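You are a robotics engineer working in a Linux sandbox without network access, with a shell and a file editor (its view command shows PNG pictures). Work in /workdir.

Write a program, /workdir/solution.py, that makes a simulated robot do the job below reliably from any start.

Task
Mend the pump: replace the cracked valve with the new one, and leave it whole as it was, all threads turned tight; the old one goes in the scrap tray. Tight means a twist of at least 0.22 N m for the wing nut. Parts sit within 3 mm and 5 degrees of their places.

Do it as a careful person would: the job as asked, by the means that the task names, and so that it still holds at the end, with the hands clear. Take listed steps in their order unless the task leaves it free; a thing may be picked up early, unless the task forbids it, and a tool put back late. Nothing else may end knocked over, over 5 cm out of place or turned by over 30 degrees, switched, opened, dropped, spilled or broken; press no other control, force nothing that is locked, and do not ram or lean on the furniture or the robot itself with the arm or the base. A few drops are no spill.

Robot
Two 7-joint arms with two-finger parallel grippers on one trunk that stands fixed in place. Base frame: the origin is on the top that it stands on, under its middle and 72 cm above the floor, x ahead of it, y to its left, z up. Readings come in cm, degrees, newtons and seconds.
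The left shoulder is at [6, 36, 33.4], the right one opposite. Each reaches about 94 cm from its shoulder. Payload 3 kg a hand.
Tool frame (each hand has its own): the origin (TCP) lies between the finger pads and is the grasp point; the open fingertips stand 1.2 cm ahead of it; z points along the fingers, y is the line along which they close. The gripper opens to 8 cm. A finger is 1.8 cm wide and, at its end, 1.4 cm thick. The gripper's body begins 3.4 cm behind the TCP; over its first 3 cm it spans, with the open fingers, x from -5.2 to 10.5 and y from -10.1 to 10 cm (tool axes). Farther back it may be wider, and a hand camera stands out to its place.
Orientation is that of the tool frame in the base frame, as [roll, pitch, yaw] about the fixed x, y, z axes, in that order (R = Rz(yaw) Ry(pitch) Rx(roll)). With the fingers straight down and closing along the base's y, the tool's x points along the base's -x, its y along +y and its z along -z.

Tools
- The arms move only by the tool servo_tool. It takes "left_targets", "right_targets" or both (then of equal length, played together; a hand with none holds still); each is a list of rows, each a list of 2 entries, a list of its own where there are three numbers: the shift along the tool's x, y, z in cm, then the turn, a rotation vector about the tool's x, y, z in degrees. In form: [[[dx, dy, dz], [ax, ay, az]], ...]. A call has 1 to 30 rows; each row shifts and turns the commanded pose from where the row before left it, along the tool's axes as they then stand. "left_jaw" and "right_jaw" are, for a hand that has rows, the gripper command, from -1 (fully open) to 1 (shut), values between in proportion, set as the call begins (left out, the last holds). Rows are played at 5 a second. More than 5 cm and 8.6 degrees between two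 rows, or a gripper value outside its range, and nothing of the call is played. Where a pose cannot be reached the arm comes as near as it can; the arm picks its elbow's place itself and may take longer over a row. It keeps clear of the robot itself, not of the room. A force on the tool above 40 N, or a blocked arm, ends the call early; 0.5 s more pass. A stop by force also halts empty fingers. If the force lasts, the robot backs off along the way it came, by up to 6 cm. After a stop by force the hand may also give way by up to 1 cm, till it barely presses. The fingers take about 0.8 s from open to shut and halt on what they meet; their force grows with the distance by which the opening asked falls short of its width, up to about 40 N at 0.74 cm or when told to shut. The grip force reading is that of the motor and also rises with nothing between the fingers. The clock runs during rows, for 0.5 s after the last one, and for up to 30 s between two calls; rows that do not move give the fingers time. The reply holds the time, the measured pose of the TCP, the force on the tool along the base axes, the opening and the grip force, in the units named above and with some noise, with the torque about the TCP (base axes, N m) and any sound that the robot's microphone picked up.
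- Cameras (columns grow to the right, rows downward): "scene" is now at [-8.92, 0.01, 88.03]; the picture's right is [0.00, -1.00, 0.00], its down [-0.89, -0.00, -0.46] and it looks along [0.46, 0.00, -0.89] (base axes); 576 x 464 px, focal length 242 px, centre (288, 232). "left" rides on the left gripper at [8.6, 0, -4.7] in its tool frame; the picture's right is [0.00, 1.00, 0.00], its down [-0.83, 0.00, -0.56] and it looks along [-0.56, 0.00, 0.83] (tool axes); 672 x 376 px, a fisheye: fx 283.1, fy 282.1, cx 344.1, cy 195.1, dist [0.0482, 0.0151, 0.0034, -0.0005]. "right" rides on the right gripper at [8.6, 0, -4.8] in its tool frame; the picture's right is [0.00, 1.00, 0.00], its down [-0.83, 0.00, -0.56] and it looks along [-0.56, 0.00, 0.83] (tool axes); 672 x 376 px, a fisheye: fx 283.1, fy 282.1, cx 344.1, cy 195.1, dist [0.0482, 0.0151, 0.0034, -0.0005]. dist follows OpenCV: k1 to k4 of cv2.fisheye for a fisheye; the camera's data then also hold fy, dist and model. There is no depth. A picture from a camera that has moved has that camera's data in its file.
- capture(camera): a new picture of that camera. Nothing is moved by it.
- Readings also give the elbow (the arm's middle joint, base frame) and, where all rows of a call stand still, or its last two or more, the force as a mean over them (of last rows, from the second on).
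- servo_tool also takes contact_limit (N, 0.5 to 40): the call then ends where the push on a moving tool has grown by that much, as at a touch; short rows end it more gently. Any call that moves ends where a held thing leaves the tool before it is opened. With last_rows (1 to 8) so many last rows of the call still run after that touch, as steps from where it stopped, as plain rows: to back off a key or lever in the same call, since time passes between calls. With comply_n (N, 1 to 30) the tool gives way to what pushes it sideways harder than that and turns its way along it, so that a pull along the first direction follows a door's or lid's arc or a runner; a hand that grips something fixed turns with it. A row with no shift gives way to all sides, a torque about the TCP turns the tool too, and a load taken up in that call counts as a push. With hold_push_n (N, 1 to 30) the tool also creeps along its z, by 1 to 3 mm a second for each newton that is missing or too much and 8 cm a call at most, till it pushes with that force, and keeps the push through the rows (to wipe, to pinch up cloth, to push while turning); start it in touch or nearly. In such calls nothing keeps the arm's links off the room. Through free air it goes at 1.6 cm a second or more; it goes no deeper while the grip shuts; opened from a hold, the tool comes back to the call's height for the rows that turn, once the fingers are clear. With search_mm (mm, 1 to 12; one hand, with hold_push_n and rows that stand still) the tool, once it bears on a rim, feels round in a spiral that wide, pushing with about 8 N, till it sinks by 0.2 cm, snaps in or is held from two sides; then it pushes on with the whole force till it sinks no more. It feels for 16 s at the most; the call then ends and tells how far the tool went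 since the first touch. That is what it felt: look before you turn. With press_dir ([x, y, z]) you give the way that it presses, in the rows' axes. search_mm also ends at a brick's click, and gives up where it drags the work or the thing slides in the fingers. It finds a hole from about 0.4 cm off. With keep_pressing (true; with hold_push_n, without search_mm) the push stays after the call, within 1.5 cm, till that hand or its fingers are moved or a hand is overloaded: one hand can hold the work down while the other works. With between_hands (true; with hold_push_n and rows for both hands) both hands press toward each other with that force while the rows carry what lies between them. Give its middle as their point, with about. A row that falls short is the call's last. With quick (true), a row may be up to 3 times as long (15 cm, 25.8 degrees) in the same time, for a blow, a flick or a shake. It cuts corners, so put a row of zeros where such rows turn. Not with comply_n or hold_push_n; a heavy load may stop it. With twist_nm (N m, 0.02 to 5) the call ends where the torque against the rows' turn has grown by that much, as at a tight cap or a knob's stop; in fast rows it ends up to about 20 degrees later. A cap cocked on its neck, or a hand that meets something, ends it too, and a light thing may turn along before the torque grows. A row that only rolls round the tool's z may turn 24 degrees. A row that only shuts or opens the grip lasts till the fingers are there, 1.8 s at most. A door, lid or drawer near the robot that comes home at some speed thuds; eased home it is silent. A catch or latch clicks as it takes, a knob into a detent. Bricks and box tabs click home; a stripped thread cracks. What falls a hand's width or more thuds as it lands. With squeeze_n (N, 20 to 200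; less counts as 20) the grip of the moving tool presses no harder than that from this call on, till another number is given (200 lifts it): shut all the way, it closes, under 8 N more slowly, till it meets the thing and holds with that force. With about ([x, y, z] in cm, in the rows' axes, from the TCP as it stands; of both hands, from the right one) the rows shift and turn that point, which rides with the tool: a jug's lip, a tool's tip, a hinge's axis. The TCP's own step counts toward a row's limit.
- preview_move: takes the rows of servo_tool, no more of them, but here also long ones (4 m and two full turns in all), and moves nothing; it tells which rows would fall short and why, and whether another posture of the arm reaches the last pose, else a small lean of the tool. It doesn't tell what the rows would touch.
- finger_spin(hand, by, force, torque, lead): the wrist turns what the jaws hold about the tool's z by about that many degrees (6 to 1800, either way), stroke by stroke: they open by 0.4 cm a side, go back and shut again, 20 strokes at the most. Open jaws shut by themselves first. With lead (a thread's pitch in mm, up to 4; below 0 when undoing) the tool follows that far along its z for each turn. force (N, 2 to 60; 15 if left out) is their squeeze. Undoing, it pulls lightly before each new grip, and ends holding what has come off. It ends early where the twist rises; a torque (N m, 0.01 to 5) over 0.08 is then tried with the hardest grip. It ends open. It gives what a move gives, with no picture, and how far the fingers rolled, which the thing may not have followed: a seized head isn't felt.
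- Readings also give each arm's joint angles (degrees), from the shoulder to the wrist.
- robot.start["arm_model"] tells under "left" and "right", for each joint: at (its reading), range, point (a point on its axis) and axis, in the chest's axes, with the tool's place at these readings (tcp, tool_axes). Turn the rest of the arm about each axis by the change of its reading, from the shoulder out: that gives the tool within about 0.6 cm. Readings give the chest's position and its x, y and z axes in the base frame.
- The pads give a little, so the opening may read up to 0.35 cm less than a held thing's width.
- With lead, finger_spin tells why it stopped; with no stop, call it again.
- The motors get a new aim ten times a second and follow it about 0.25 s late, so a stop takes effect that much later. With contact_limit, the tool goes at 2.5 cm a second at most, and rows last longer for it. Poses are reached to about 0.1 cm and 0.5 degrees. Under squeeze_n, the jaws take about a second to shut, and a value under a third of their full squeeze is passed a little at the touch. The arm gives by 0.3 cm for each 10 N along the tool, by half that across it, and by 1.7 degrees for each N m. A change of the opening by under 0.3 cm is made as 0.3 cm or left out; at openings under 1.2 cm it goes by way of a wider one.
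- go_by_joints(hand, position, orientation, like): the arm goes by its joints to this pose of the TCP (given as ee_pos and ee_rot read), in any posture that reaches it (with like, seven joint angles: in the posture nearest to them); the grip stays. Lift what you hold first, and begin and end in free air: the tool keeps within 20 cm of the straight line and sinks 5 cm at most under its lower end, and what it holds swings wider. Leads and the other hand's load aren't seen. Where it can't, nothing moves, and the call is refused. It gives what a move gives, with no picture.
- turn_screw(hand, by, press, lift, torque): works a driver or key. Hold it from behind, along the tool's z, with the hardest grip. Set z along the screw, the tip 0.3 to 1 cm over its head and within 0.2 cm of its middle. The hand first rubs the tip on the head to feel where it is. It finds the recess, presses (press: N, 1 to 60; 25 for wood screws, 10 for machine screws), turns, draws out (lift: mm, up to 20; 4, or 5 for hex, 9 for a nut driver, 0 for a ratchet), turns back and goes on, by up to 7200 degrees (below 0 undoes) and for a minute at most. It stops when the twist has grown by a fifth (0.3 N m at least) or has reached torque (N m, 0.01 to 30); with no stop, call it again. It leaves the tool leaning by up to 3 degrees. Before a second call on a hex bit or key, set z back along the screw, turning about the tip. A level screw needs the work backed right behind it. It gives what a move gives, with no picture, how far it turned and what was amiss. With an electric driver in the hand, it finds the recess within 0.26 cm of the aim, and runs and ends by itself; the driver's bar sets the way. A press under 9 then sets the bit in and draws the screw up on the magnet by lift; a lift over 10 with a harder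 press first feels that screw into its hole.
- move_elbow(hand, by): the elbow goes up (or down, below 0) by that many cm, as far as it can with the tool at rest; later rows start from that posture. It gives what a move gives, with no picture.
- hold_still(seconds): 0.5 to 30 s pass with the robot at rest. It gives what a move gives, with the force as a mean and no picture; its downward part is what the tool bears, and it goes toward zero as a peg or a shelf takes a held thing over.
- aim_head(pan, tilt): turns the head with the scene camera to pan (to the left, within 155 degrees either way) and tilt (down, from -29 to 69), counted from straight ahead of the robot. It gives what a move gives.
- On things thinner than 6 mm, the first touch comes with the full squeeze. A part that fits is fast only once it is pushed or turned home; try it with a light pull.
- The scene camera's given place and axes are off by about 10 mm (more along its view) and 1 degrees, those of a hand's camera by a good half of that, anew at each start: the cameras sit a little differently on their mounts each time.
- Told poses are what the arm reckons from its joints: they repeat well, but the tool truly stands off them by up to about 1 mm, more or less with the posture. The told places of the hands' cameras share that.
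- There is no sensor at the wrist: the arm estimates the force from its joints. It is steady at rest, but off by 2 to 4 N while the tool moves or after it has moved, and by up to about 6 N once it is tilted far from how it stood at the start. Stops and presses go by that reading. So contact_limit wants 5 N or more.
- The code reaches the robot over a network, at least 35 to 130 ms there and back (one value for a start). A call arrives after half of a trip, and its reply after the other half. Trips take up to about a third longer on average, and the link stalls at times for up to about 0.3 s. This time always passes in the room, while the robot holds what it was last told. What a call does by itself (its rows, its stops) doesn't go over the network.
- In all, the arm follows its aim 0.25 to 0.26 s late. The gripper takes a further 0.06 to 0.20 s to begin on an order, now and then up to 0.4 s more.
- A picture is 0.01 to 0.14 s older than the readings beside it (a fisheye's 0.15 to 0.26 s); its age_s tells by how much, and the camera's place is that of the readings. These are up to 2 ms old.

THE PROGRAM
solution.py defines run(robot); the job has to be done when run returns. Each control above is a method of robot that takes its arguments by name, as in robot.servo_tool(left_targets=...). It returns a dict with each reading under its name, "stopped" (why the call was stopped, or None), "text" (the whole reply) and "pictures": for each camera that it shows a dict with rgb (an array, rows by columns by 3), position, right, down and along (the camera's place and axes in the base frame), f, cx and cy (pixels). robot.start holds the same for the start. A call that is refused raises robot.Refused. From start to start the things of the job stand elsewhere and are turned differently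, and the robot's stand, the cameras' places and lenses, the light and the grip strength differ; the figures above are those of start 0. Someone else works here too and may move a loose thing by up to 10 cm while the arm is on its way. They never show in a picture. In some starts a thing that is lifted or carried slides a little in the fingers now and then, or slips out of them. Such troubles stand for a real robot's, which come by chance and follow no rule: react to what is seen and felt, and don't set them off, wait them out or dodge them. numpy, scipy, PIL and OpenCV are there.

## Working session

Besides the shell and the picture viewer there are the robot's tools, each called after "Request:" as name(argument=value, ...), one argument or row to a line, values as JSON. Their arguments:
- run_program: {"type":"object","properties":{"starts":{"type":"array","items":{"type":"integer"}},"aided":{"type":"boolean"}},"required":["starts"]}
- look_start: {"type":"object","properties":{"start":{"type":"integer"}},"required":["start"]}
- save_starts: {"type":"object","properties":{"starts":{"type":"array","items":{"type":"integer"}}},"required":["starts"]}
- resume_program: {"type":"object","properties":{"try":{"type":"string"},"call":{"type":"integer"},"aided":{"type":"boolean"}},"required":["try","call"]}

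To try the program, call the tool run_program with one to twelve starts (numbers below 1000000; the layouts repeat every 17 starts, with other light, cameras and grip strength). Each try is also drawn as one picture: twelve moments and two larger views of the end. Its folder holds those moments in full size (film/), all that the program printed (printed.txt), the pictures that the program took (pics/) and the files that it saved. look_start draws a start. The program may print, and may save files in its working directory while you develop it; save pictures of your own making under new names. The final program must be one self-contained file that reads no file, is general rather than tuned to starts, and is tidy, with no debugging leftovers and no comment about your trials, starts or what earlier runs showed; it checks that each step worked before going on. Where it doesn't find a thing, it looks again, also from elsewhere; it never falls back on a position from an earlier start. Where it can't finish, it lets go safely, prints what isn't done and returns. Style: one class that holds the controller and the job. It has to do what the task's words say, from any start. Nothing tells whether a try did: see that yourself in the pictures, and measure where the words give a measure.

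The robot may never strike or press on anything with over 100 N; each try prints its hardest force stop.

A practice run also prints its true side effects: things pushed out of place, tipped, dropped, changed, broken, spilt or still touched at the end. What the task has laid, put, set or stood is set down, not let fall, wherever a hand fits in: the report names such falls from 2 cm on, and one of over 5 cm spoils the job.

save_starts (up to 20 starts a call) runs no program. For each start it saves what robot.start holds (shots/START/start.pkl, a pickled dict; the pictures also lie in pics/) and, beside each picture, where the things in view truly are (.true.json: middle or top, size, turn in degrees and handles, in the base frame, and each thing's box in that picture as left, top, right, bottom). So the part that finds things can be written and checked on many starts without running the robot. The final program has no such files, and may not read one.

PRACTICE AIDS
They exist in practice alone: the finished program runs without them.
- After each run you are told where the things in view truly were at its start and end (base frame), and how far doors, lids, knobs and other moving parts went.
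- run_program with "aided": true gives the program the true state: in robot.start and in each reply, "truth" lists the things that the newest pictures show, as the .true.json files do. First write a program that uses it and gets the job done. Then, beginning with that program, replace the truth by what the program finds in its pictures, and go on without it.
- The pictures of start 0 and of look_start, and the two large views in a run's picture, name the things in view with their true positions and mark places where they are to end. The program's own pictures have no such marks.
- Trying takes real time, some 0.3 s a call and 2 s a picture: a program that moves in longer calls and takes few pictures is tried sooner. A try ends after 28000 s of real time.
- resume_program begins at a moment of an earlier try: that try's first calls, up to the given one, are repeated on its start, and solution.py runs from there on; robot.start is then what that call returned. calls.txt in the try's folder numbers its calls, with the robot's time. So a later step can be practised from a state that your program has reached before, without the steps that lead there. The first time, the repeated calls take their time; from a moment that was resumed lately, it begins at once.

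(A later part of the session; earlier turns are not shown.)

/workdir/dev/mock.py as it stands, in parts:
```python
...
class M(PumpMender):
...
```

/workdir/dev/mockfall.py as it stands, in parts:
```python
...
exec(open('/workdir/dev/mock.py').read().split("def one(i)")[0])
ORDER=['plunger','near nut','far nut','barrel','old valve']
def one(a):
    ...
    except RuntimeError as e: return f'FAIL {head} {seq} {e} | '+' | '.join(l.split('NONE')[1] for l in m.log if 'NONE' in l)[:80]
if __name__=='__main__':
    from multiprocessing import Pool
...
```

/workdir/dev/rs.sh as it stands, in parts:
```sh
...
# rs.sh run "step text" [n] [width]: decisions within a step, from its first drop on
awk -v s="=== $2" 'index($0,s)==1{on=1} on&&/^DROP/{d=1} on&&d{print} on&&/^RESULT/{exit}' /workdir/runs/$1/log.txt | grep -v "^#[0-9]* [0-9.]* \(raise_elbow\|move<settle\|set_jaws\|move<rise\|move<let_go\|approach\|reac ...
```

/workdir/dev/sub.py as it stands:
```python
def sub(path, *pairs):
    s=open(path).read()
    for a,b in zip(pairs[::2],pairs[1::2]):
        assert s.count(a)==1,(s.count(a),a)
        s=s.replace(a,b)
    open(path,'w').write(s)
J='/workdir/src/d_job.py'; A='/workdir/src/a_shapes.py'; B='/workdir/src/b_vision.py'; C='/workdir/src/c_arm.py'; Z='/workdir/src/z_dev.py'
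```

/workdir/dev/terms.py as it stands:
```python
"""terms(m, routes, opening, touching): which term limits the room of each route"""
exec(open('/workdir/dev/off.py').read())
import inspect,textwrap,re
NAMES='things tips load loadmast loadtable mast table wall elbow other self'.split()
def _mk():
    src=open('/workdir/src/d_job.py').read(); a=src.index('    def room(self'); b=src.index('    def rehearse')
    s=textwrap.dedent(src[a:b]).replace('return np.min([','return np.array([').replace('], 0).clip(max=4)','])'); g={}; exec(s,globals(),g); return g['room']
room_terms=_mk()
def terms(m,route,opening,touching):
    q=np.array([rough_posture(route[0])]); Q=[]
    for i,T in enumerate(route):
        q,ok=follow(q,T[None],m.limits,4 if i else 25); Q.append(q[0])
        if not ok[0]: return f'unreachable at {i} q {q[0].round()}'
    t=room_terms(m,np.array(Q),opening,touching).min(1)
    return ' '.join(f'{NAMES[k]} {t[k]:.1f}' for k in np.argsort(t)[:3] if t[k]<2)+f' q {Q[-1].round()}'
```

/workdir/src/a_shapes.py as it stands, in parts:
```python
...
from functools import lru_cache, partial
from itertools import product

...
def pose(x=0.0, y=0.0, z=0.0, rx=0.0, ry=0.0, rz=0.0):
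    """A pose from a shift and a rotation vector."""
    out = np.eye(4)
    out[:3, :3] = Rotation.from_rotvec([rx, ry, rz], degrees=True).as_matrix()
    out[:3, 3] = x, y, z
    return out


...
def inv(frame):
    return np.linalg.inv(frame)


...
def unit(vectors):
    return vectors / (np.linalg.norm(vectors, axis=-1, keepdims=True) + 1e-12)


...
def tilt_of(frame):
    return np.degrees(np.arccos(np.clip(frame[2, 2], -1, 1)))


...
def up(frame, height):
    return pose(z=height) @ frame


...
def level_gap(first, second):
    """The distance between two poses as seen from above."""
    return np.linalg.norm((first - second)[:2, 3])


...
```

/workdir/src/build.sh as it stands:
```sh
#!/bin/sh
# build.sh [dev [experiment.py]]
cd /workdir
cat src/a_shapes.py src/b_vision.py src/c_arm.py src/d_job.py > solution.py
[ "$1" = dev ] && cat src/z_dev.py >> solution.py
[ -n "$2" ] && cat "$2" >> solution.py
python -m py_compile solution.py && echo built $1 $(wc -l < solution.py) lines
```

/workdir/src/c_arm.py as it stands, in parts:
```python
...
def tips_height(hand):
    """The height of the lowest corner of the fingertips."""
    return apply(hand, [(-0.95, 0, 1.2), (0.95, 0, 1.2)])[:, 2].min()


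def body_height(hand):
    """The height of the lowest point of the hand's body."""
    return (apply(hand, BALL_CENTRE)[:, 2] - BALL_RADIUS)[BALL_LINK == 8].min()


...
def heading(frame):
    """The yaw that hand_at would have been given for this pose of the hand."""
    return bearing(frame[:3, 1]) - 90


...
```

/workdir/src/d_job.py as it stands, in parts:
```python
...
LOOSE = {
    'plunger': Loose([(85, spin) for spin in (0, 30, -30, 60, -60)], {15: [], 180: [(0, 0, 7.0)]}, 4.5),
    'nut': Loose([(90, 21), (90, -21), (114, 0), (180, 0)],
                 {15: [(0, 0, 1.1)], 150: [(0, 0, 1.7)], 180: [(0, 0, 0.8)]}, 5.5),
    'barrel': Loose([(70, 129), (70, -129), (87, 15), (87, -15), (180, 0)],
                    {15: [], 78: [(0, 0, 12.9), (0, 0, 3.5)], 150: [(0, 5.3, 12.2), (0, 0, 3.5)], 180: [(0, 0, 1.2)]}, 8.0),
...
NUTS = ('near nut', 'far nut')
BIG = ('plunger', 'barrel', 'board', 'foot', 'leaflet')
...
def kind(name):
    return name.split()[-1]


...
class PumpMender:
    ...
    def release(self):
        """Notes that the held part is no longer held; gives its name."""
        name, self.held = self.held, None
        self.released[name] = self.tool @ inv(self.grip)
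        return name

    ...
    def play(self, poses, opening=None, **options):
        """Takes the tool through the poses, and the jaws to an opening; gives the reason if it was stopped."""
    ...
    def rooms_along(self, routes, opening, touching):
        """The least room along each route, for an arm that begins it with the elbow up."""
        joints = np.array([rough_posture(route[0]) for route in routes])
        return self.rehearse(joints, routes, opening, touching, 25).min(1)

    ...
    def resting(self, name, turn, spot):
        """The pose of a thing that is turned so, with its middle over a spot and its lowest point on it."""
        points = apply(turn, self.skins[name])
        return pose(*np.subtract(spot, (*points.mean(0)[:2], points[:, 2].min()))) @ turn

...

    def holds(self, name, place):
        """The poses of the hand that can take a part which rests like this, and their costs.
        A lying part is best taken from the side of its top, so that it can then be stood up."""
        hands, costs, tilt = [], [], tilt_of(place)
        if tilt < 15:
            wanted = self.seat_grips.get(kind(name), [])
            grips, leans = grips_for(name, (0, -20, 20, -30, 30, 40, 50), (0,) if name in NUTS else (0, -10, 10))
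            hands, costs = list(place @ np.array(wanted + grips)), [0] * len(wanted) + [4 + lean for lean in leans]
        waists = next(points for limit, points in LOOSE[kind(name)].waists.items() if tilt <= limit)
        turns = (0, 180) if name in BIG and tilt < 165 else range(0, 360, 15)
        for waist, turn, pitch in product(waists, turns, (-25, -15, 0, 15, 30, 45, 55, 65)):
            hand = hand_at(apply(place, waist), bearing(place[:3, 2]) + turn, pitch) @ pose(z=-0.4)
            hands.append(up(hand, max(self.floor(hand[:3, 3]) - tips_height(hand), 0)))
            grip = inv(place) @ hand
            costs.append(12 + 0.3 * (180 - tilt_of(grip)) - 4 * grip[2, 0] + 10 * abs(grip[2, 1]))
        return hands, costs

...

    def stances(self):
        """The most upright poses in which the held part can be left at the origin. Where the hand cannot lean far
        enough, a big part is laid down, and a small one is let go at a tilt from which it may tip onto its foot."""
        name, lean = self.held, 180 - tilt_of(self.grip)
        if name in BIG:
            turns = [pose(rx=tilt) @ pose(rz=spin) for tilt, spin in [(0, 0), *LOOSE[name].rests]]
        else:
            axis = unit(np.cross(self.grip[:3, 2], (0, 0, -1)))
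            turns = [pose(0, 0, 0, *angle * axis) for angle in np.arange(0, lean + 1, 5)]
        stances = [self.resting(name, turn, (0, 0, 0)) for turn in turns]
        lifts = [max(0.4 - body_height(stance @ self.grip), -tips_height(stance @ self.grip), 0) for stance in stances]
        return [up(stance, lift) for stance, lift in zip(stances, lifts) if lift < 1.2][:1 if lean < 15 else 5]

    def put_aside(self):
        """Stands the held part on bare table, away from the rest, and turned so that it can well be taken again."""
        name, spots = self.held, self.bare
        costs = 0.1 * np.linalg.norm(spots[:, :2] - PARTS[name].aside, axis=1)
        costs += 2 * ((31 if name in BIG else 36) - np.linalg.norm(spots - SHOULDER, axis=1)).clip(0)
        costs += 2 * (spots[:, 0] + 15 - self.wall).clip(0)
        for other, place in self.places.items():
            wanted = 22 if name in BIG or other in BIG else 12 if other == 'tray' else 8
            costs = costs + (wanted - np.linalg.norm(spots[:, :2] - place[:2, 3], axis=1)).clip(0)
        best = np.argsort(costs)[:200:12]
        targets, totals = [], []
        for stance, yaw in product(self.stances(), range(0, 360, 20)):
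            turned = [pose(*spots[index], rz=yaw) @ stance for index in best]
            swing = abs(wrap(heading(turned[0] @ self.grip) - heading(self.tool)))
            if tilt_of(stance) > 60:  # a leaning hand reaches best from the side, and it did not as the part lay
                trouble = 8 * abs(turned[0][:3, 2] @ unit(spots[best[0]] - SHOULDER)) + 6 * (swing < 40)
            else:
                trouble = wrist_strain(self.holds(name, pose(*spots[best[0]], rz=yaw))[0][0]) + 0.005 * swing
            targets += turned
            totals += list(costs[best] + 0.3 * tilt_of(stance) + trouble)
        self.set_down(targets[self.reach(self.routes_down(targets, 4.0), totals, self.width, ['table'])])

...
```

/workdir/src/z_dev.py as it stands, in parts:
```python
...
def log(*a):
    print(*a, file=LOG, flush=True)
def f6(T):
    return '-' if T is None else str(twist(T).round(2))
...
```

```bash
cd /workdir; cat > /tmp/p.py <<'E'
exec(open('/workdir/dev/sub.py').read())
s=open(J).read()
i=s.index("    def stances(self"); j=s.index("    def put_aside(self")
s=s[:i]+s[j:]
open(J,'w').write(s)
sub(J,"""    def holds(self, name, place):
""",'''    def stances(self, name, grip):
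        """The poses in which a part in this grip can be left at the origin, the most upright first. Where the hand
        cannot lean far enough, a big part is laid down, and a small one let go at a tilt, to tip onto its foot."""
        if name in BIG:
            turns = (pose(rx=tilt) @ pose(rz=spin) for tilt, spin in [(0, 0), *LOOSE[name].rests])
        else:
            axis = unit(np.cross(grip[:3, 2], (0, 0, -1)))
            turns = (pose(0, 0, 0, *angle * axis) for angle in range(0, 181, 5))
        for turn in turns:
            stance = self.resting(name, turn, (0, 0, 0))
            lift = max(0.4 - body_height(stance @ grip), -tips_height(stance @ grip), 0)
            if lift < 1.2 and tilt_of(stance @ grip) > 100:
                yield up(stance, lift)

    def holds(self, name, place):
""",
"""            grip = inv(place) @ hand
            costs.append(12 + 0.3 * (180 - tilt_of(grip)) - 4 * grip[2, 0] + 10 * abs(grip[2, 1]))
""","""            grip = inv(place) @ hands[-1]
            stance = next(self.stances(name, grip), place)
            costs.append(12 + 0.3 * tilt_of(stance) + 10 * abs(grip[2, 1]) + 0.03 * abs(pitch))
""",
"product(self.stances(), range(0, 360, 20))","product(islice(self.stances(name, self.grip), 5 if name in self.upset else 1), range(0, 360, 20))",
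)
sub(A,"import product","import islice, product")
E
python /tmp/p.py; export OMP_NUM_THREADS=1; python dev/mockfall.py barrel 4 9 14 19 24 29 34 39 2>&1 | cut -c1-150;  python dev/mockfall.py new_valve 1 -v 2>&1 | tail -12 | cut -c1-150; python dev/mockfall.py new_valve 21 -v 2>&1 | tail -12 | cut -c1-150
```

```text
FAIL barrel 4 rest (180, 0) at [ 30. -11.] top -99 ['180', '180', '180', '180', '180'] the barrel does not stay where it is put | 
ok barrel 9 rest (180, 0) at [25. -3.] top -120 ['180', '87', '0'] 71s
ok barrel 14 rest (180, 0) at [28. -6.] top 107 ['180', '87', '0'] 71s
ok barrel 19 rest (180, 0) at [  2. -18.] top 169 ['180', '87', '0'] 85s
ok barrel 24 rest (180, 0) at [ 11. -15.] top 117 ['180', '87', '0'] 83s
ok barrel 29 rest (180, 0) at [  8. -25.] top -83 ['180', '87', '0'] 75s
FAIL barrel 34 rest (180, 0) at [ 24. -23.] top -137 ['180', '180', '180', '180', '180'] the barrel does not stay where it is put | 
ok barrel 39 rest (180, 0) at [ 16. -10.] top -41 ['180', '87', '0'] 81s
   survey     None      [13.7 11.4 34. ] yaw 115->115 lean [-0.  0.] room 4.0 q [ 62. -12.  18. 131.   4.  61. -38.] t 15 cpu 0.3
   pick       None      [42.5 -3.1  2.2] yaw 212->212 lean [ -0. -25.] room 1.3 q [  44.   31.   -4.  114.    6.   61. -176.] t 21 cpu 0.6
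   put_aside  new valve [41.4  9.3  3. ] yaw 300->300 lean [-0. 55.] room 0.4 q [ 50.  34. -11. 119.  85.  60.  33.] t 36 cpu 3.0
   pick       None      [41.2  9.6  2.4] yaw 120->120 lean [  0. -15.] room 0.7 q [  54.   27.   -4.  124.   35.   29. -100.] t 49 cpu 0.8
   put_aside  new valve [40.6  5.9  2.6] yaw 170->170 lean [ -0. -26.] room 0.9 q [  42.   32.    3.  116.   25.   51. -144.] t 56 cpu 2.9
   pick       None      [40.3  5.8  2.4] yaw 50->50 lean [  0. -15.] room 0.7 q [ 75.  23. -18. 138.  42.   7. -32.] t 67 cpu 0.9
   put_aside  new valve [40.5  5.5  2.8] yaw 359->359 lean [-27.6  25.3] room 1.2 q [ 64.  31. -23. 122.  67.  55. -15.] t 75 cpu 3.4
   pick       None      [40.2  5.7  2.4] yaw 135->135 lean [0. 0.] room 1.4 q [ 75.  25. -23. 129.  20.  30. -98.] t 85 cpu 0.9
   put_aside  new valve [44.   5.3  3.4] yaw 90->90 lean [ -0. -36.] room 0.4 q [  42.   26.    5.  127.   92.   22. -130.] t 92 cpu 3.1
   pick       None      [44.   5.6  2.4] yaw 90->90 lean [0. 0.] room 1.4 q [ 71.  28. -23. 123.  20.  32. -56.] t 100 cpu 1.3
   put_aside  new valve [40.6  5.6  2.8] yaw 150->150 lean [  0. -31.] room 0.5 q [  40.   30.    4.  120.   39.   47. -138.] t 107 cpu 3.0
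FAIL new valve 1 rest (180, 0) at [ 30. -18.] top 62 ['100', '120', '85', '95', '100'] the new valve does not stay where it is put | 
   survey     None      [10.6  1.2 34. ] yaw 70->70 lean [-0.  0.] room 4.0 q [ 83. -31.   0. 148.   0.  63.  13.] t 16 cpu 0.3
   survey     None      [15.8  3.6 34. ] yaw 160->160 lean [0. 0.] room 4.0 q [ 98. -26. -20. 143. -10.  63. -76.] t 20 cpu 0.3
   survey     None      [13.7  1.4 34. ] yaw 115->115 lean [-0.  0.] room 4.0 q [ 89. -30. -10. 147.  -6.  63. -32.] t 22 cpu 0.3
   pick       None      NONE best room -1.0
   pick       None      NONE best room -1.0
   change_hands None      [ 36. -26.  42.] yaw 45->45 lean [0. 0.] room 4.0 q [ 51. -50. -24. 145. -18.  83.  -7.] t 26 cpu 0.3
   pick       None      NONE best room -1.0
FAIL new valve 21 rest (180, 0) at [ 22. -23.] top 152 [] the hand cannot get at the new valve |   File "/tmp/p.py", line 7
    """,'''    def stances(self, name, grip):
        ^
SyntaxError: unterminated triple-quoted string literal (detected at line 31)
```

```bash
cd /workdir; cat > /tmp/p.py <<'E'
exec(open('/workdir/dev/sub.py').read())
s=open(J).read()
i=s.index("    def stances(self"); j=s.index("    def put_aside(self")
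s=s[:i]+s[j:]
open(J,'w').write(s)
sub(J,"""    def holds(self, name, place):
""",'''    def stances(self, name, grip):
        """The poses in which a part in this grip can be left at the origin, the most upright first. Where the hand
        cannot lean far enough, a big part is laid down, and a small one let go at a tilt, to tip onto its foot."""
        if name in BIG:
            turns = (pose(rx=tilt) @ pose(rz=spin) for tilt, spin in [(0, 0), *LOOSE[name].rests])
        else:
            axis = unit(np.cross(grip[:3, 2], (0, 0, -1)))
            turns = (pose(0, 0, 0, *angle * axis) for angle in range(0, 181, 5))
        for turn in turns:
            stance = self.resting(name, turn, (0, 0, 0))
            lift = max(0.4 - body_height(stance @ grip), -tips_height(stance @ grip), 0)
            if lift < 1.2 and tilt_of(stance @ grip) > 100:
                yield up(stance, lift)

    def holds(self, name, place):
''',
"""            grip = inv(place) @ hand
            costs.append(12 + 0.3 * (180 - tilt_of(grip)) - 4 * grip[2, 0] + 10 * abs(grip[2, 1]))
""","""            grip = inv(place) @ hands[-1]
            stance = next(self.stances(name, grip), place)
            costs.append(12 + 0.3 * tilt_of(stance) + 10 * abs(grip[2, 1]) + 0.03 * abs(pitch))
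""",
"""        for stance, yaw in product(self.stances(), range(0, 360, 20)):""","""        for stance, yaw in product(stances, range(0, 360, 20)):""",
"""        name, spots = self.held, self.bare
""","""        name, spots = self.held, self.bare
        stances = list(islice(self.stances(name, self.grip), 5 if tilt_of(self.grip) < 165 else 1))
""",
"wanted = 22 if name in BIG or other in BIG else 12 if other == 'tray' else 8","wanted = 22 if name in BIG or other in BIG else 15 if other == 'tray' or tilt_of(stances[0]) > 60 else 8"
)
sub(A,"import product","import islice, product")
E
python /tmp/p.py; export OMP_NUM_THREADS=1; python dev/mockfall.py barrel 4 9 14 19 24 29 34 39 2>&1 | cut -c1-150;  python dev/mockfall.py new_valve 1 -v 2>&1 | tail -6 | cut -c1-150
cat > /tmp/t.py <<'E'
import sys
exec(open('/workdir/dev/mockfall.py').read().split("if __name__")[0])
src=open('/workdir/dev/terms.py').read(); exec(src[src.index('import inspect'):])
def bring(m,name,*a):
    print({k:v[:2,3] for k,v in m.places.items() if k not in m.fitted})
    hands,costs=m.holds(name,m.places[name]); routes=[[h@pose(z=-r) for r in(6,3,0)] for h in hands]; o=LOOSE[kind(name)].opening; rooms=m.rooms_along(routes,o,[name,'table'])
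    for k in np.argsort(-rooms)[:3]: print(round(heading(hands[k])),round(tilt_of(hands[k])),terms(m,routes[k],o,[name,'table']))
M.bring=bring
for a in (('new valve',21),('new valve',31),('near nut',19),('barrel',36),('plunger',18),('plunger',32)): print(one(a))
E
python /tmp/t.py
```

```text
ok barrel 4 rest (180, 0) at [ 30. -11.] top -99 ['87', '0'] 61s
ok barrel 9 rest (180, 0) at [25. -3.] top -120 ['87', '0'] 64s
ok barrel 14 rest (180, 0) at [28. -6.] top 107 ['180', '87', '0'] 110s
ok barrel 19 rest (180, 0) at [  2. -18.] top 169 ['180', '87', '0'] 85s
ok barrel 24 rest (180, 0) at [ 11. -15.] top 117 ['87', '0'] 53s
ok barrel 29 rest (180, 0) at [  8. -25.] top -83 ['87', '0'] 47s
ok barrel 34 rest (180, 0) at [ 24. -23.] top -137 ['87', '0'] 49s
ok barrel 39 rest (180, 0) at [ 16. -10.] top -41 ['87', '87', '0'] 58s
   put_aside  new valve [44.1  9.2  3.6] yaw 280->280 lean [-0. 60.] room 0.4 q [ 46.  32.  -6. 123. 105.  53.  29.] t 37 cpu 3.2
   pick       None      [44.   9.5  2.4] yaw 265->265 lean [ 0. 15.] room 1.2 q [ 72.  29. -21. 125.  51.  23. 103.] t 44 cpu 0.4
   put_aside  new valve [43.2  2.   3.4] yaw 173->173 lean [15.8 58.3] room 0.4 q [ 110.   44.  -55.  132. -109.   21.   15.] t 80 cpu 3.9
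   pick       None      [43.7  2.   2.4] yaw 183->183 lean [ -0. -15.] room 1.0 q [  25.   29.   17.  118.    1.   46. -143.] t 89 cpu 0.4
   put_aside  new valve [34.3  5.9  3.1] yaw 190->190 lean [-0. 56.] room 0.4 q [  65.   23.    1.  138. -111.   47.  -21.] t 96 cpu 2.9
ok new valve 1 rest (180, 0) at [ 30. -18.] top 62 ['95', '85', '60'] 86s
{'old valve': array([ 20.4, -24.4]), 'barrel': array([ 40., -20.]), 'near nut': array([30., -7.]), 'far nut': array([34.,  0.]), 'plunger': array([ 38., -42.]), 'leaflet': array([36.3, 35.5]), 'tray': array([ 20.4, -24.4]), 'new valve': array([ 33.6, -17.5])}
-118 135 things -1.0 tips -0.8 load -0.5 q [-11.  21.  30. 161. 144.  37. -10.]
-178 135 things -1.5 self 0.2 table 0.6 q [  78.   20.  -29.  160. -139.   37.    9.]
-103 125 things -1.5 tips -0.8 table -0.5 q [-19.  25.  29. 159. 116.  45.  -9.]
ok new valve 21 rest (180, 0) at [ 22. -23.] top 152 [] 0s
{'old valve': array([17.1, -4.4]), 'barrel': array([ 40., -20.]), 'near nut': array([30., -7.]), 'far nut': array([34.,  0.]), 'plunger': array([ 38., -42.]), 'leaflet': array([33.8, 37. ]), 'tray': array([17.1, -4.4]), 'new valve': array([ 40.9, -12.5])}
32 150 things -1.1 wall 0.7 tips 1.5 q [ 33.  29.   0. 128.   1.  52.   1.]
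-238 150 things -1.2 q [ 62.  25. -21. 142. -48.  28. -34.]
-223 135 things -1.2 table 0.6 tips 1.3 q [ 75.  29. -28. 142. -68.  35. -23.]
ok new valve 31 rest (180, 0) at [ 29. -27.] top 152 [] 0s
{'plunger': array([ 38., -42.]), 'leaflet': array([31.5, 41.5]), 'new valve': array([19.5, -6.9]), 'tray': array([  4., -21.]), 'near nut': array([25.5, 20.2])}
-81 135 tips -0.9 load -0.6 things 0.0 q [  32.   54.   27.  128.  -29.  -30. -206.]
-66 125 tips -0.9 table -0.8 load -0.6 q [ 10.  65.  58. 115.  98.   3.   6.]
-141 165 things -1.1 tips 0.6 load 0.9 q [  66.   42.    3.  104.    7.   47. -155.]
ok near nut 19 rest (180, 0) at [13.  5.] top 9 [] 0s
{'near nut': array([30., -7.]), 'far nut': array([34.,  0.]), 'plunger': array([ 38., -42.]), 'leaflet': array([31.5, 41.5]), 'new valve': array([19.5, -6.9]), 'tray': array([  4., -21.]), 'barrel': array([ 11.7, -10.8])}
57 125 things -0.7 q [ 64.  32.   3. 119.   7.  83.   6.]
57 135 things -0.9 q [ 65.  25.   3. 127.   7.  72.   6.]
57 165 things -1.0 q [ 67.  10.   2. 150.   5.  34.   8.]
ok barrel 36 rest (70, -129) at [  5. -18.] top 57 [] 0s
{'leaflet': array([35.8, 34.5]), 'new valve': array([17.4, -2.5]), 'tray': array([  4., -21.]), 'plunger': array([26.1, 15.1])}
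-45 150 things -1.6 tips -0.9 load -0.6 q [ 33.  33.  24. 129.  48.  23.  53.]
-225 155 things -2.0 tips -0.9 load -0.6 q [  37.   32.   21.  130.   42.   21. -119.]
-45 125 things -2.5 tips -0.8 load -0.5 q [ 19.  40.  29. 124.  63.  42.  31.]
ok plunger 18 rest (85, 60) at [20. -6.] top -45 [] 0s
{'leaflet': array([43.9, 37.1]), 'new valve': array([20.2, -2.4]), 'tray': array([  9., -16.]), 'plunger': array([28.8, 24.3])}
80 155 things -1.5 tips 1.4 load 1.7 q [ 53.  37.  17. 132.  14. -13. -31.]
80 150 things -1.6 tips 1.4 load 1.7 q [71. 47. -2. 92. -4. 71. -8.]
-100 150 things -1.6 tips 1.4 load 1.7 q [  48.   39.   19.  134.    6.  -20. -206.]
ok plunger 32 rest (85, -30) at [10. -4.] top -100 [] 0s
```

```bash
cd /workdir; cat > dev/exp_drop.py <<'E'
class Dev(Dev):
    drops = 0
    def attempt(s, what, step):
        if not hasattr(s, 'rng'):
            s.rng = np.random.default_rng(int(abs(s.robot.start['pictures']['scene']['f'] + s.robot.start['right_ee_pos'][0]) * 1e4)); s.late = s.rng.random() < 0.4
        s.what, s.drops, t = what, 0, s.state['t']
        ok = super().attempt(what, step); log('RESULT', what, 'ok' if ok else 'FAILED', s.drops, round(s.state['t'] - t)); return ok
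    def travel(s, poses, **options):
        if s.held and not s.skip and s.hand == 'right' and len(poses) > 7 and s.drops < (2 if s.held in NUTS else 1) and not (s.late and 'take out' in s.what) and s.held not in s.upset and s.what != 'let go' and level_gap(poses[0], poses[-1]) > 8:
            if s.rng.random() < (0.75 if s.held in NUTS else 0.3 if s.held == 'plunger' else 0.6):
                s.drops += 1; k = s.rng.integers(2, min(len(poses) - 3, 14))
                s.play(poses[:k]); name = s.held; s.upset.add(name); s.slipped.add(name); s.held = None
                s.play(poses[k:k + 3], opening=s.width + 2); s.held = name; s.release()
                log('DROP', name, f6(s.released[name])); raise RuntimeError(f'the {name} slipped (test)')
        super().travel(poses, **options)
E
python dev/mock.py 0 14 | cut -c1-150; src/build.sh dev dev/exp_drop.py
```

```text
0 ok 514 worst 0.9 reposes 29 qmax3 23 asides 5 none [] high [37, 25, 25, 35, 24, 24] cpu 26
14 ok 554 worst 0.3 reposes 35 qmax3 25 asides 6 none ['pick', 'pick'] high [37, 25, 25, 35, 24, 41] cpu 35
built dev 1595 lines
```

Request:
run_program(
  starts=[132,133,134,135,136,137,138,139,140,141,142,143],
  aided=true,
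)

```text
start 132: the program ran to its end; ended at 1372 s after 747 calls; force stops 0; side effects: gp plunger was dropped, not set down; gp body was dropped, not set down; picture: runs/023_start132/film.png
truly, at the start (base frame, cm): new valve middle [9.6, 2.0, 1.1], turned -163.0 degrees; pump barrel middle [13.9, 20.0, 12.6], turned -90.0 degrees; pump plunger middle [17.0, 20.0, 17.9], turned -90.0 degrees; wing nut middle [17.0, 26.4, 20.1], turned -90.0 degrees; wing nut middle [17.0, 13.6, 20.1], turned -90.0 degrees; scrap top [9.0, -16.0, 0.4], turned 0.0 degrees; leaflet middle [49.5, 39.9, 13.3], turned -93.0 degrees
truly, at the end (base frame, cm): pump barrel middle [14.0, 19.9, 12.7], turned -89.0 degrees; pump plunger middle [36.2, -25.1, 8.1], turned -142.0 degrees; wing nut middle [59.5, -10.9, 0.8], turned -48.0 degrees; wing nut middle [33.9, 0.0, 1.2], turned 140.0 degrees; cracked valve middle [8.8, -16.3, 1.5], turned -116.0 degrees; scrap top [9.0, -16.0, 0.4], turned 0.0 degrees
Trying to take out the plunger: the plunger slipped (test)
Trying to take out the far nut: the far nut slipped (test)
Trying to take out the far nut: the far nut slipped (test)
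Trying to take out the barrel: the barrel slipped (test)
Trying to take out the barrel: the barrel slipped out of the fingers
Trying to scrap the old valve: the old valve slipped (test)
Trying to put in the new valve: the new valve slipped (test)
Trying to put in the barrel: the barrel slipped (test)
Trying to put in the far nut: the hand cannot get at the far nut
Trying to put in the far nut: the hand cannot get at the far nut
Trying to put in the far nut: the hand cannot get at the far nut
Trying to put in the far nut: the hand cannot get at the far nut
Trying to put in the far nut: the hand cannot get at the far nut
Not done: put in the far nut, run the far nut down, put in the near nut, run the near nut down, tighten the near nut, tighten the far nut, tighten the near nut, put in the plunger, clear the hand

start 133: the program ran to its end; ended at 576 s after 342 calls; force stops 0; side effects: none; picture: runs/023_start133/film.png
truly, at the start (base frame, cm): new valve middle [0.3, 22.4, 1.1], turned -159.0 degrees; pump barrel middle [8.9, 15.0, 12.6], turned -90.0 degrees; pump plunger middle [12.0, 15.0, 17.9], turned -90.0 degrees; wing nut middle [12.0, 21.4, 20.1], turned -90.0 degrees; wing nut middle [12.0, 8.6, 20.1], turned -90.0 degrees; scrap top [17.1, -4.4, 0.4], turned -5.0 degrees; leaflet middle [33.8, 37.0, 13.3], turned -74.0 degrees
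truly, at the end (base frame, cm): new valve middle [0.3, 22.4, 1.1], turned -159.0 degrees; pump barrel middle [8.9, 15.0, 12.6], turned -90.0 degrees; pump plunger middle [38.1, -38.1, 8.1], turned -100.0 degrees; wing nut middle [36.0, -14.3, 0.8], turned -23.0 degrees; wing nut middle [33.9, 0.0, 1.2], turned 81.0 degrees; scrap top [17.1, -4.4, 0.4], turned -5.0 degrees; scrap tray middle [17.1, -4.4, 1.1], turned -5.0 degrees
Trying to take out the near nut: the near nut slipped (test)
Trying to take out the far nut: the far nut slipped (test)
Trying to take out the far nut: the hand cannot get at the far nut
Trying to take out the far nut: the hand cannot get at the far nut
Trying to take out the far nut: the hand cannot get at the far nut
Trying to take out the far nut: the hand cannot get at the far nut
Not done: take out the far nut, take out the barrel, scrap the old valve, put in the new valve, put in the barrel, put in the far nut, run the far nut down, put in the near nut, run the near nut down, tighten the near nut, tighten the far nut, tighten the near nut, put in the plunger, clear the hand

start 134: the program ran to its end; ended at 251 s after 155 calls; force stops 0; side effects: none; picture: runs/023_start134/film.png
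truly, at the start (base frame, cm): new valve middle [20.2, -2.4, 1.1], turned -176.0 degrees; pump barrel middle [13.9, 20.0, 12.6], turned -90.0 degrees; pump plunger middle [17.0, 20.0, 17.9], turned -90.0 degrees; wing nut middle [17.0, 26.4, 20.1], turned -90.0 degrees; wing nut middle [17.0, 13.6, 20.1], turned -90.0 degrees; scrap top [9.0, -16.0, 0.4], turned 0.0 degrees; leaflet middle [43.9, 37.1, 13.3], turned -71.0 degrees
truly, at the end (base frame, cm): new valve middle [20.2, -2.4, 1.1], turned -176.0 degrees; pump barrel middle [13.9, 20.0, 12.6], turned -90.0 degrees; pump plunger middle [49.1, 15.1, 2.8], turned 126.0 degrees; wing nut middle [17.0, 26.4, 20.1], turned -90.0 degrees; wing nut middle [17.0, 13.6, 20.1], turned -90.0 degrees; scrap top [9.0, -16.0, 0.4], turned 0.0 degrees; leaflet middle [43.9, 37.1, 13.3], turned -71.0 degrees
Trying to take out the plunger: the plunger slipped (test)
Trying to take out the plunger: the hand cannot get at the plunger
Trying to take out the plunger: the hand cannot get at the plunger
Trying to take out the plunger: the hand cannot get at the plunger
Trying to take out the plunger: it found no way there; nothing moved
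Trying to let go: it found no way there; nothing moved
Trying to let go: it found no way there; nothing moved
Trying to let go: it found no way there; nothing moved
Trying to let go: it found no way there; nothing moved
Trying to let go: it found no way there; nothing moved
Not done: take out the plunger, take out the near nut, take out the far nut, take out the barrel, scrap the old valve, put in the new valve, put in the barrel, put in the far nut, run the far nut down, put in the near nut, run the near nut down, tighten the near nut, tighten the far nut, tighten the near nut, put in the plunger, clear the hand

start 135: the program ran to its end; ended at 1026 s after 732 calls; force stops 0; side effects: none; picture: runs/023_start135/film.png
truly, at the start (base frame, cm): new valve middle [16.7, -3.5, 1.1], turned -153.0 degrees; pump barrel middle [8.9, 15.0, 12.6], turned -90.0 degrees; pump plunger middle [12.0, 15.0, 17.9], turned -90.0 degrees; wing nut middle [12.0, 21.4, 20.1], turned -90.0 degrees; wing nut middle [12.0, 8.6, 20.1], turned -90.0 degrees; scrap top [4.0, -21.0, 0.4], turned 0.0 degrees; leaflet middle [32.0, 42.5, 13.3], turned -89.0 degrees
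truly, at the end (base frame, cm): new valve middle [12.0, 15.0, 6.1], turned -92.0 degrees; pump barrel middle [8.8, 15.0, 12.7], turned -91.0 degrees; pump plunger middle [12.0, 15.0, 18.0], turned -90.0 degrees; wing nut middle [12.0, 21.4, 20.1], turned 123.0 degrees; wing nut middle [12.0, 8.6, 20.1], turned 150.0 degrees; cracked valve middle [4.1, -21.1, 1.5], turned -131.0 degrees; scrap top [4.0, -21.0, 0.4], turned 0.0 degrees
Trying to take out the near nut: the near nut slipped (test)
Trying to take out the near nut: the near nut slipped (test)
Trying to take out the far nut: the far nut slipped (test)
Trying to take out the far nut: the far nut slipped (test)
Trying to take out the barrel: the barrel slipped (test)
Trying to put in the new valve: the new valve slipped (test)
Trying to put in the barrel: the barrel slipped (test)
Trying to put in the near nut: the near nut slipped (test)
Trying to put in the near nut: the near nut slipped (test)
The pump is mended.

start 136: the program ran to its end; ended at 899 s after 431 calls; force stops 0; side effects: none; picture: runs/023_start136/film.png
truly, at the start (base frame, cm): new valve middle [11.8, -11.1, 1.1], turned -87.0 degrees; pump barrel middle [13.9, 10.0, 12.6], turned -90.0 degrees; pump plunger middle [17.0, 10.0, 17.9], turned -90.0 degrees; wing nut middle [17.0, 16.4, 20.1], turned -90.0 degrees; wing nut middle [17.0, 3.6, 20.1], turned -90.0 degrees; scrap top [21.5, -23.0, 0.4], turned -92.0 degrees; leaflet middle [47.8, 32.5, 13.3], turned -83.0 degrees
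truly, at the end (base frame, cm): new valve middle [17.0, 10.0, 6.1], turned -90.0 degrees; pump barrel middle [19.9, 5.2, 5.0], turned -87.0 degrees; pump plunger middle [38.0, -42.1, 8.1], turned -100.0 degrees; wing nut middle [32.0, -8.0, 1.2], turned 81.0 degrees; wing nut middle [36.0, -1.0, 1.2], turned -99.0 degrees; cracked valve middle [21.4, -22.7, 1.5], turned 65.0 degrees; scrap top [21.5, -23.0, 0.4], turned -92.0 degrees; leaflet middle [47.8, 32.5, 13.3], turned -83.0 degrees
Trying to scrap the old valve: the old valve slipped (test)
Trying to put in the new valve: the new valve slipped (test)
Trying to put in the barrel: the barrel slipped (test)
Trying to put in the barrel: cannot find the barrel
Trying to put in the barrel: cannot find the barrel
Trying to put in the barrel: cannot find the barrel
Trying to put in the barrel: cannot find the barrel
Not done: put in the barrel, put in the far nut, run the far nut down, put in the near nut, run the near nut down, tighten the near nut, tighten the far nut, tighten the near nut, put in the plunger, clear the hand

start 137: the program ran to its end; ended at 274 s after 185 calls; force stops 0; side effects: none; picture: runs/023_start137/film.png
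truly, at the start (base frame, cm): new valve middle [17.4, -2.5, 1.1], turned 149.0 degrees; pump barrel middle [8.9, 15.0, 12.6], turned -90.0 degrees; pump plunger middle [12.0, 15.0, 17.9], turned -90.0 degrees; wing nut middle [12.0, 21.4, 20.1], turned -90.0 degrees; wing nut middle [12.0, 8.6, 20.1], turned -90.0 degrees; scrap top [4.0, -21.0, 0.4], turned 0.0 degrees; leaflet middle [35.8, 34.5, 13.3], turned -77.0 degrees
truly, at the end (base frame, cm): new valve middle [17.4, -2.5, 1.1], turned 149.0 degrees; pump barrel middle [42.6, -20.3, 7.3], turned -103.0 degrees; pump plunger middle [38.1, -41.9, 8.1], turned -101.0 degrees; wing nut middle [29.0, -6.9, 1.2], turned 80.0 degrees; wing nut middle [34.0, 0.1, 1.2], turned 80.0 degrees; cracked valve middle [42.0, 1.2, 1.1], turned -101.0 degrees; scrap top [4.0, -21.0, 0.4], turned 0.0 degrees; leaflet middle [35.8, 34.5, 13.3], turned -77.0 degrees
Trying to scrap the old valve: the arm has no clear way there
Trying to scrap the old valve: the arm has no clear way there
Trying to scrap the old valve: the arm has no clear way there
Trying to scrap the old valve: the arm has no clear way there
Trying to scrap the old valve: the arm has no clear way there
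Not done: scrap the old valve, put in the new valve, put in the barrel, put in the far nut, run the far nut down, put in the near nut, run the near nut down, tighten the near nut, tighten the far nut, tighten the near nut, put in the plunger, clear the hand

start 138: the program ran to its end; ended at 518 s after 397 calls; force stops 0; side effects: gp valve old was dropped, not set down; picture: runs/023_start138/film.png
truly, at the start (base frame, cm): new valve middle [19.5, -6.9, 1.1], turned -126.0 degrees; pump barrel middle [8.9, 15.0, 12.6], turned -90.0 degrees; pump plunger middle [12.0, 15.0, 17.9], turned -90.0 degrees; wing nut middle [12.0, 21.4, 20.1], turned -90.0 degrees; wing nut middle [12.0, 8.6, 20.1], turned -90.0 degrees; scrap top [4.0, -21.0, 0.4], turned 0.0 degrees; leaflet middle [31.5, 41.5, 13.3], turned -75.0 degrees
truly, at the end (base frame, cm): new valve middle [19.5, -6.9, 1.1], turned -126.0 degrees; pump barrel middle [40.6, -19.6, 7.3], turned -101.0 degrees; pump plunger middle [38.1, -41.1, 8.1], turned -101.0 degrees; wing nut middle [34.0, -8.0, 1.2], turned 80.0 degrees; wing nut middle [34.9, 0.3, 1.2], turned 4.0 degrees; cracked valve middle [50.7, -18.5, 1.1], turned -112.0 degrees; scrap top [4.0, -21.0, 0.4], turned 0.0 degrees
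Trying to scrap the old valve: the old valve slipped (test)
Trying to scrap the old valve: the hand cannot get at the old valve
Trying to scrap the old valve: the hand cannot get at the old valve
Trying to scrap the old valve: the hand cannot get at the old valve
Trying to scrap the old valve: the hand cannot get at the old valve
Trying to let go: the hand did not get where it should (out of reach)
Trying to let go: the hand did not get where it should (out of reach)
Trying to let go: the hand did not get where it should (out of reach)
Trying to let go: the hand did not get where it should (out of reach)
Trying to let go: the hand did not get where it should (out of reach)
Not done: scrap the old valve, put in the new valve, put in the barrel, put in the far nut, run the far nut down, put in the near nut, run the near nut down, tighten the near nut, tighten the far nut, tighten the near nut, put in the plunger, clear the hand

start 139: the program ran to its end; ended at 354 s after 228 calls; force stops 8, the hardest at 59 N; side effects: gp body is still touched; picture: runs/023_start139/film.png
truly, at the start (base frame, cm): new valve middle [20.4, -6.6, 1.1], turned -96.0 degrees; pump barrel middle [8.9, 15.0, 12.6], turned -90.0 degrees; pump plunger middle [12.0, 15.0, 17.9], turned -90.0 degrees; wing nut middle [12.0, 21.4, 20.1], turned -90.0 degrees; wing nut middle [12.0, 8.6, 20.1], turned -90.0 degrees; scrap top [4.0, -21.0, 0.4], turned 0.0 degrees; leaflet middle [36.1, 37.8, 13.3], turned -93.0 degrees
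truly, at the end (base frame, cm): new valve middle [20.4, -6.6, 1.1], turned -96.0 degrees; pump barrel middle [47.6, -17.5, 7.6], turned 162.0 degrees; pump plunger middle [38.1, -42.2, 8.1], turned -100.0 degrees; wing nut middle [34.1, -8.0, 1.2], turned 122.0 degrees; wing nut middle [25.7, -6.0, 1.2], turned -171.0 degrees; cracked valve middle [12.0, 15.0, 6.1], turned -90.0 degrees; scrap top [4.0, -21.0, 0.4], turned 0.0 degrees
Trying to take out the near nut: the near nut slipped (test)
Trying to take out the far nut: the far nut slipped (test)
Trying to take out the barrel: the barrel slipped (test)
Trying to take out the barrel: the hand did not get where it should (stopped in row 18 (right hand): the force on the tool passed its limit at 40 N (the readings are from after the stop); the commanded pose is now the measured one)
Trying to take out the barrel: the barrel slipped out of the fingers
Trying to take out the barrel: the hand did not get where it should (stopped in row 25 (right hand): the force on the tool passed its limit at 40 N (the readings are from after the stop); the commanded pose is now the measured one)
Trying to take out the barrel: the hand did not get where it should (stopped in row 6 (right hand): the force on the tool passed its limit at 40 N (the readings are from after the stop); the commanded pose is now the measured one)
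Trying to let go: the hand did not get where it should (stopped in row 6 (right hand): the force on the tool passed its limit at 40 N (the readings are from after the stop); the commanded pose is now the measured one)
Trying to let go: the hand did not get where it should (stopped in row 6 (right hand): the force on the tool passed its limit at 40 N (the readings are from after the stop); the commanded pose is now the measured one)
Trying to let go: the hand did not get where it should (stopped in row 6 (right hand): the force on the tool passed its limit at 40 N (the readings are from after the stop); the commanded pose is now the measured one)
Trying to let go: the hand did not get where it should (stopped in row 6 (right hand): the force on the tool passed its limit at 59 N (the readings are from after the stop); the commanded pose is now the measured one)
Trying to let go: the hand did not get where it should (out of reach)
Not done: take out the barrel, scrap the old valve, put in the new valve, put in the barrel, put in the far nut, run the far nut down, put in the near nut, run the near nut down, tighten the near nut, tighten the far nut, tighten the near nut, put in the plunger, clear the hand

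start 140: the program ran to its end; ended at 564 s after 282 calls; force stops 0; side effects: none; picture: runs/023_start140/film.png
truly, at the start (base frame, cm): new valve middle [21.8, -8.5, 1.1], turned -160.0 degrees; pump barrel middle [8.9, 5.0, 12.6], turned -90.0 degrees; pump plunger middle [12.0, 5.0, 17.9], turned -90.0 degrees; wing nut middle [12.0, 11.4, 20.1], turned -90.0 degrees; wing nut middle [12.0, -1.4, 20.1], turned -90.0 degrees; scrap top [20.4, -24.4, 0.4], turned -115.0 degrees; leaflet middle [36.3, 35.5, 13.3], turned -77.0 degrees
truly, at the end (base frame, cm): new valve middle [21.8, -8.5, 1.1], turned -160.0 degrees; pump barrel middle [8.9, 5.0, 12.6], turned -90.0 degrees; pump plunger middle [36.1, -50.1, 8.1], turned -100.0 degrees; wing nut middle [12.0, 11.4, 20.1], turned -90.0 degrees; wing nut middle [19.6, 0.3, 0.8], turned -48.0 degrees; scrap top [20.4, -24.4, 0.4], turned -115.0 degrees; scrap tray middle [20.4, -24.4, 1.1], turned -115.0 degrees; leaflet middle [36.3, 35.5, 13.3], turned -77.0 degrees
Trying to take out the near nut: the near nut slipped (test)
Trying to take out the near nut: the near nut slipped (test)
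Trying to take out the near nut: the hand cannot get at the near nut
Trying to take out the near nut: the hand cannot get at the near nut
Trying to take out the near nut: the hand cannot get at the near nut
Not done: take out the near nut, take out the far nut, take out the barrel, scrap the old valve, put in the new valve, put in the barrel, put in the far nut, run the far nut down, put in the near nut, run the near nut down, tighten the near nut, tighten the far nut, tighten the near nut, put in the plunger, clear the hand

start 141: the program ran to its end; ended at 857 s after 618 calls; force stops 0; side effects: none; picture: runs/023_start141/film.png
truly, at the start (base frame, cm): new valve middle [24.9, -10.3, 1.1], turned 20.0 degrees; pump barrel middle [8.9, 15.0, 12.6], turned -90.0 degrees; pump plunger middle [12.0, 15.0, 17.9], turned -90.0 degrees; wing nut middle [12.0, 21.4, 20.1], turned -90.0 degrees; wing nut middle [12.0, 8.6, 20.1], turned -90.0 degrees; scrap top [4.0, -21.0, 0.4], turned 0.0 degrees; leaflet middle [36.5, 44.6, 13.3], turned -90.0 degrees
truly, at the end (base frame, cm): new valve middle [12.0, 15.1, 6.1], turned -90.0 degrees; pump barrel middle [8.9, 15.0, 12.7], turned -91.0 degrees; pump plunger middle [12.0, 14.9, 18.0], turned -90.0 degrees; wing nut middle [12.0, 21.4, 20.1], turned 126.0 degrees; wing nut middle [12.0, 8.6, 20.1], turned 99.0 degrees; cracked valve middle [6.5, -21.2, 1.5], turned 168.0 degrees; scrap top [5.0, -20.9, 0.4], turned -1.0 degrees
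Trying to scrap the old valve: the old valve slipped (test)
Trying to put in the new valve: the new valve slipped (test)
Trying to put in the barrel: the barrel slipped (test)
Trying to put in the far nut: the far nut slipped (test)
Trying to put in the far nut: the far nut slipped (test)
Trying to put in the near nut: the near nut slipped (test)
Trying to put in the near nut: the near nut slipped (test)
The pump is mended.

start 142: the program ran to its end; ended at 274 s after 190 calls; force stops 4, the hardest at 47 N; side effects: none; picture: runs/023_start142/film.png
truly, at the start (base frame, cm): new valve middle [19.5, -2.3, 1.1], turned -11.0 degrees; pump barrel middle [8.9, 15.0, 12.6], turned -90.0 degrees; pump plunger middle [12.0, 15.0, 17.9], turned -90.0 degrees; wing nut middle [12.0, 21.4, 20.1], turned -90.0 degrees; wing nut middle [12.0, 8.6, 20.1], turned -90.0 degrees; scrap top [4.0, -21.0, 0.4], turned 0.0 degrees; leaflet middle [29.4, 45.8, 13.3], turned -90.0 degrees
truly, at the end (base frame, cm): new valve middle [19.5, -2.3, 1.1], turned -11.0 degrees; pump barrel middle [8.9, 15.0, 12.6], turned -90.0 degrees; pump plunger middle [38.1, -42.0, 8.1], turned -100.0 degrees; wing nut middle [12.0, 21.4, 20.8], turned 96.0 degrees; wing nut middle [34.0, 0.0, 1.2], turned 79.0 degrees; cracked valve middle [12.0, 15.0, 6.1], turned -90.0 degrees; scrap top [4.0, -21.0, 0.4], turned 0.0 degrees; leaflet middle [29.4, 45.8, 13.3], turned -90.0 degrees
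Trying to take out the near nut: the near nut slipped (test)
Trying to take out the far nut: the far nut slipped out of the fingers
Trying to take out the far nut: the far nut does not come loose
Trying to take out the far nut: the far nut does not come loose
Trying to take out the far nut: the far nut does not come loose
Trying to take out the far nut: the far nut does not come loose
Not done: take out the far nut, take out the barrel, scrap the old valve, put in the new valve, put in the barrel, put in the far nut, run the far nut down, put in the near nut, run the near nut down, tighten the near nut, tighten the far nut, tighten the near nut, put in the plunger, clear the hand

start 143: the program ran to its end; ended at 950 s after 485 calls; force stops 0; side effects: gp scrap was pushed out of place; gp body is still touched; picture: runs/023_start143/film.png
truly, at the start (base frame, cm): new valve middle [23.5, 7.5, 1.1], turned 129.0 degrees; pump barrel middle [8.9, 15.0, 12.6], turned -90.0 degrees; pump plunger middle [12.0, 15.0, 17.9], turned -90.0 degrees; wing nut middle [12.0, 21.4, 20.1], turned -90.0 degrees; wing nut middle [12.0, 8.6, 20.1], turned -90.0 degrees; scrap top [18.8, -12.4, 0.4], turned -47.0 degrees; leaflet middle [31.0, 51.7, 13.3], turned -89.0 degrees
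truly, at the end (base frame, cm): new valve middle [12.0, 15.0, 6.1], turned -91.0 degrees; pump barrel middle [16.1, -20.7, 8.2], turned -103.0 degrees; pump plunger middle [38.0, -42.2, 8.1], turned -100.0 degrees; wing nut middle [34.1, 8.0, 1.2], turned 80.0 degrees; wing nut middle [34.0, 0.0, 1.2], turned 80.0 degrees; cracked valve middle [10.1, -15.7, 1.5], turned -150.0 degrees; scrap top [13.0, -18.3, 0.4], turned -75.0 degrees
Trying to take out the near nut: the near nut slipped (test)
Trying to take out the far nut: the far nut slipped (test)
Trying to scrap the old valve: the old valve slipped (test)
Trying to put in the new valve: the new valve slipped (test)
Trying to put in the barrel: the barrel slipped (test)
Trying to put in the barrel: cannot find the barrel
Trying to put in the barrel: cannot find the barrel
Trying to put in the barrel: cannot find the barrel
Trying to put in the barrel: cannot find the barrel
Not done: put in the barrel, put in the far nut, run the far nut down, put in the near nut, run the near nut down, tighten the near nut, tighten the far nut, tighten the near nut, put in the plunger, clear the hand
```

```bash
cd /workdir; grep -n "^===\|^!!!" runs/023_start137/log.txt | tail -14 | cut -c1-150; awk '/^=== scrap/{on=1} on{print}' runs/023_start137/log.txt | grep -v locate | head -24 | sed -e 's/ Tz[-0-9.]*//; s/ F\[[^]]*\]//; s/, /,/g; s/  */ /g' | cut -c1-210
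```

```text
28:=== take out the plunger (snap_20) t=24.3 cpu=6
54:=== take out the near nut (snap_44) t=60.0 cpu=8
106:=== take out the far nut (snap_86) t=127.7 cpu=11
154:=== take out the barrel (snap_124) t=189.5 cpu=15
180:=== scrap the old valve (snap_148) t=222.8 cpu=18
193:!!!  RuntimeError('the arm has no clear way there') ['bring:1420', 'scrap:1234', 'reach:836']
197:=== scrap the old valve (snap_163) t=245.3 cpu=19
199:!!!  RuntimeError('the arm has no clear way there') ['bring:1420', 'scrap:1234', 'reach:836']
203:=== scrap the old valve (snap_166) t=249.2 cpu=19
205:!!!  RuntimeError('the arm has no clear way there') ['bring:1420', 'scrap:1234', 'reach:836']
209:=== scrap the old valve (snap_169) t=253.0 cpu=19
211:!!!  RuntimeError('the arm has no clear way there') ['bring:1420', 'scrap:1234', 'reach:836']
215:=== scrap the old valve (snap_172) t=256.8 cpu=20
217:!!!  RuntimeError('the arm has no clear way there') ['bring:1420', 'scrap:1234', 'reach:836']
=== scrap the old valve (snap_148) t=222.8 cpu=18
#150 229.2 approach<approach<reach 19 {'right_jaw': 0.05} p[12.02,14.89,24.49] r[179.9,0.1,-47.6] w3.78 g0.1 q[ 56 0 27 132 0 48 -49] 
#151 230.3 go_by_joints<raise_elbow<approach go_by_joints {'hand': 'right'} p[12.07,14.88,24.5] r[179.9,0.2,-47.6] w3.78 g0.1 q[ 56 0 27 132 0 48 -49] 
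#152 231.8 go_by_joints<raise_elbow<approach go_by_joints {'hand': 'right'} p[12.07,14.88,24.49] r[179.9,0.2,-47.6] w3.78 g0.1 q[ 56 0 27 132 0 48 -49] 
 reach [12.01 14.82 7.35] yaw 133 lean [ 0. -0.] room 0.9 of 60 cpu 0.5
 view_155 right new[17.4,-2.5,1.1]/149/0 barrel[42.6,-20.3,7.3]/-103/0 plunger[38.1,-41.9,8.1]/-101/0 nut[29.0,-6.9,1.2]/80/0 nut[34.0,0.1,1.2]/80/0 cra[12.0,15.0,6.1]/-90/0 scrap[4.0,-21.0,0.4]/0/0 tray[4.0,-2
 pump [12.04 14.81 -0. 0. -0. 90.64] 
#156 235.4 move<take<pull_out 8 p[12.01,14.81,10.32] r[179.9,0.2,-47.5] w3.78 g0.1 q[ 58 19 23 135 -15 29 -39] 
#157 237.2 take<pull_out<bring 3 {'contact_limit': 12} p[12.06,14.79,7.34] r[180.0,-0.2,-47.3] w3.78 g0.1 q[ 60 23 21 134 -19 26 -36] 
#158 238.1 take<pull_out<bring 1 {'right_jaw': 1.0} p[12.06,14.79,7.35] r[180.0,-0.2,-47.3] w2.51 g28.9 q[ 60 23 21 134 -19 26 -36] 
#159 239.3 pull_out<bring<go 3 {'contact_limit': 25} p[12.02,14.75,8.45] r[180.0,-0.2,-47.3] w2.51 g29.0 q[ 60 22 22 134 -18 27 -37] 
#160 241.5 move<pull_out<bring 8 p[12.06,14.75,24.4] r[179.9,-0.2,-47.3] w2.51 g29.4 q[ 54 0 30 132 0 48 -49] 
 reach NONE of 720 best room -0.4
!!! RuntimeError('the arm has no clear way there') ['bring:1420','scrap:1234','reach:836']
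#161 242.7 back_off<<module> 1 p[12.05,14.77,24.44] r[180.0,-0.2,-47.3] w2.51 g28.8 q[ 54 0 30 132 0 48 -49] 
#162 243.8 go_by_joints<raise_elbow<back_off go_by_joints {'hand': 'right'} p[12.06,14.77,24.42] r[180.0,-0.2,-47.3] w2.51 g29.6 q[ 54 0 30 132 0 48 -49] 
#163 245.3 go_by_joints<raise_elbow<back_off go_by_joints {'hand': 'right'} p[12.06,14.77,24.42] r[180.0,-0.2,-47.3] w2.51 g28.7 q[ 54 0 30 132 0 48 -49] 
=== scrap the old valve (snap_163) t=245.3 cpu=19
 reach NONE of 720 best room -0.4
!!! RuntimeError('the arm has no clear way there') ['bring:1420','scrap:1234','reach:836']
#164 246.4 back_off<<module> 1 p[12.06,14.77,24.42] r[180.0,-0.2,-47.3] w2.51 g29.2 q[ 54 0 30 132 0 48 -49] 
#165 247.6 go_by_joints<raise_elbow<back_off go_by_joints {'hand': 'right'} p[12.06,14.77,24.42] r[180.0,-0.2,-47.3] w2.51 g29.2 q[ 54 0 30 132 0 48 -49] 
#166 249.2 go_by_joints<raise_elbow<back_off go_by_joints {'hand': 'right'} p[12.06,14.77,24.42] r[180.0,-0.2,-47.3] w2.51 g29.3 q[ 54 0 30 132 0 48 -49] 
=== scrap the old valve (snap_166) t=249.2 cpu=19
```

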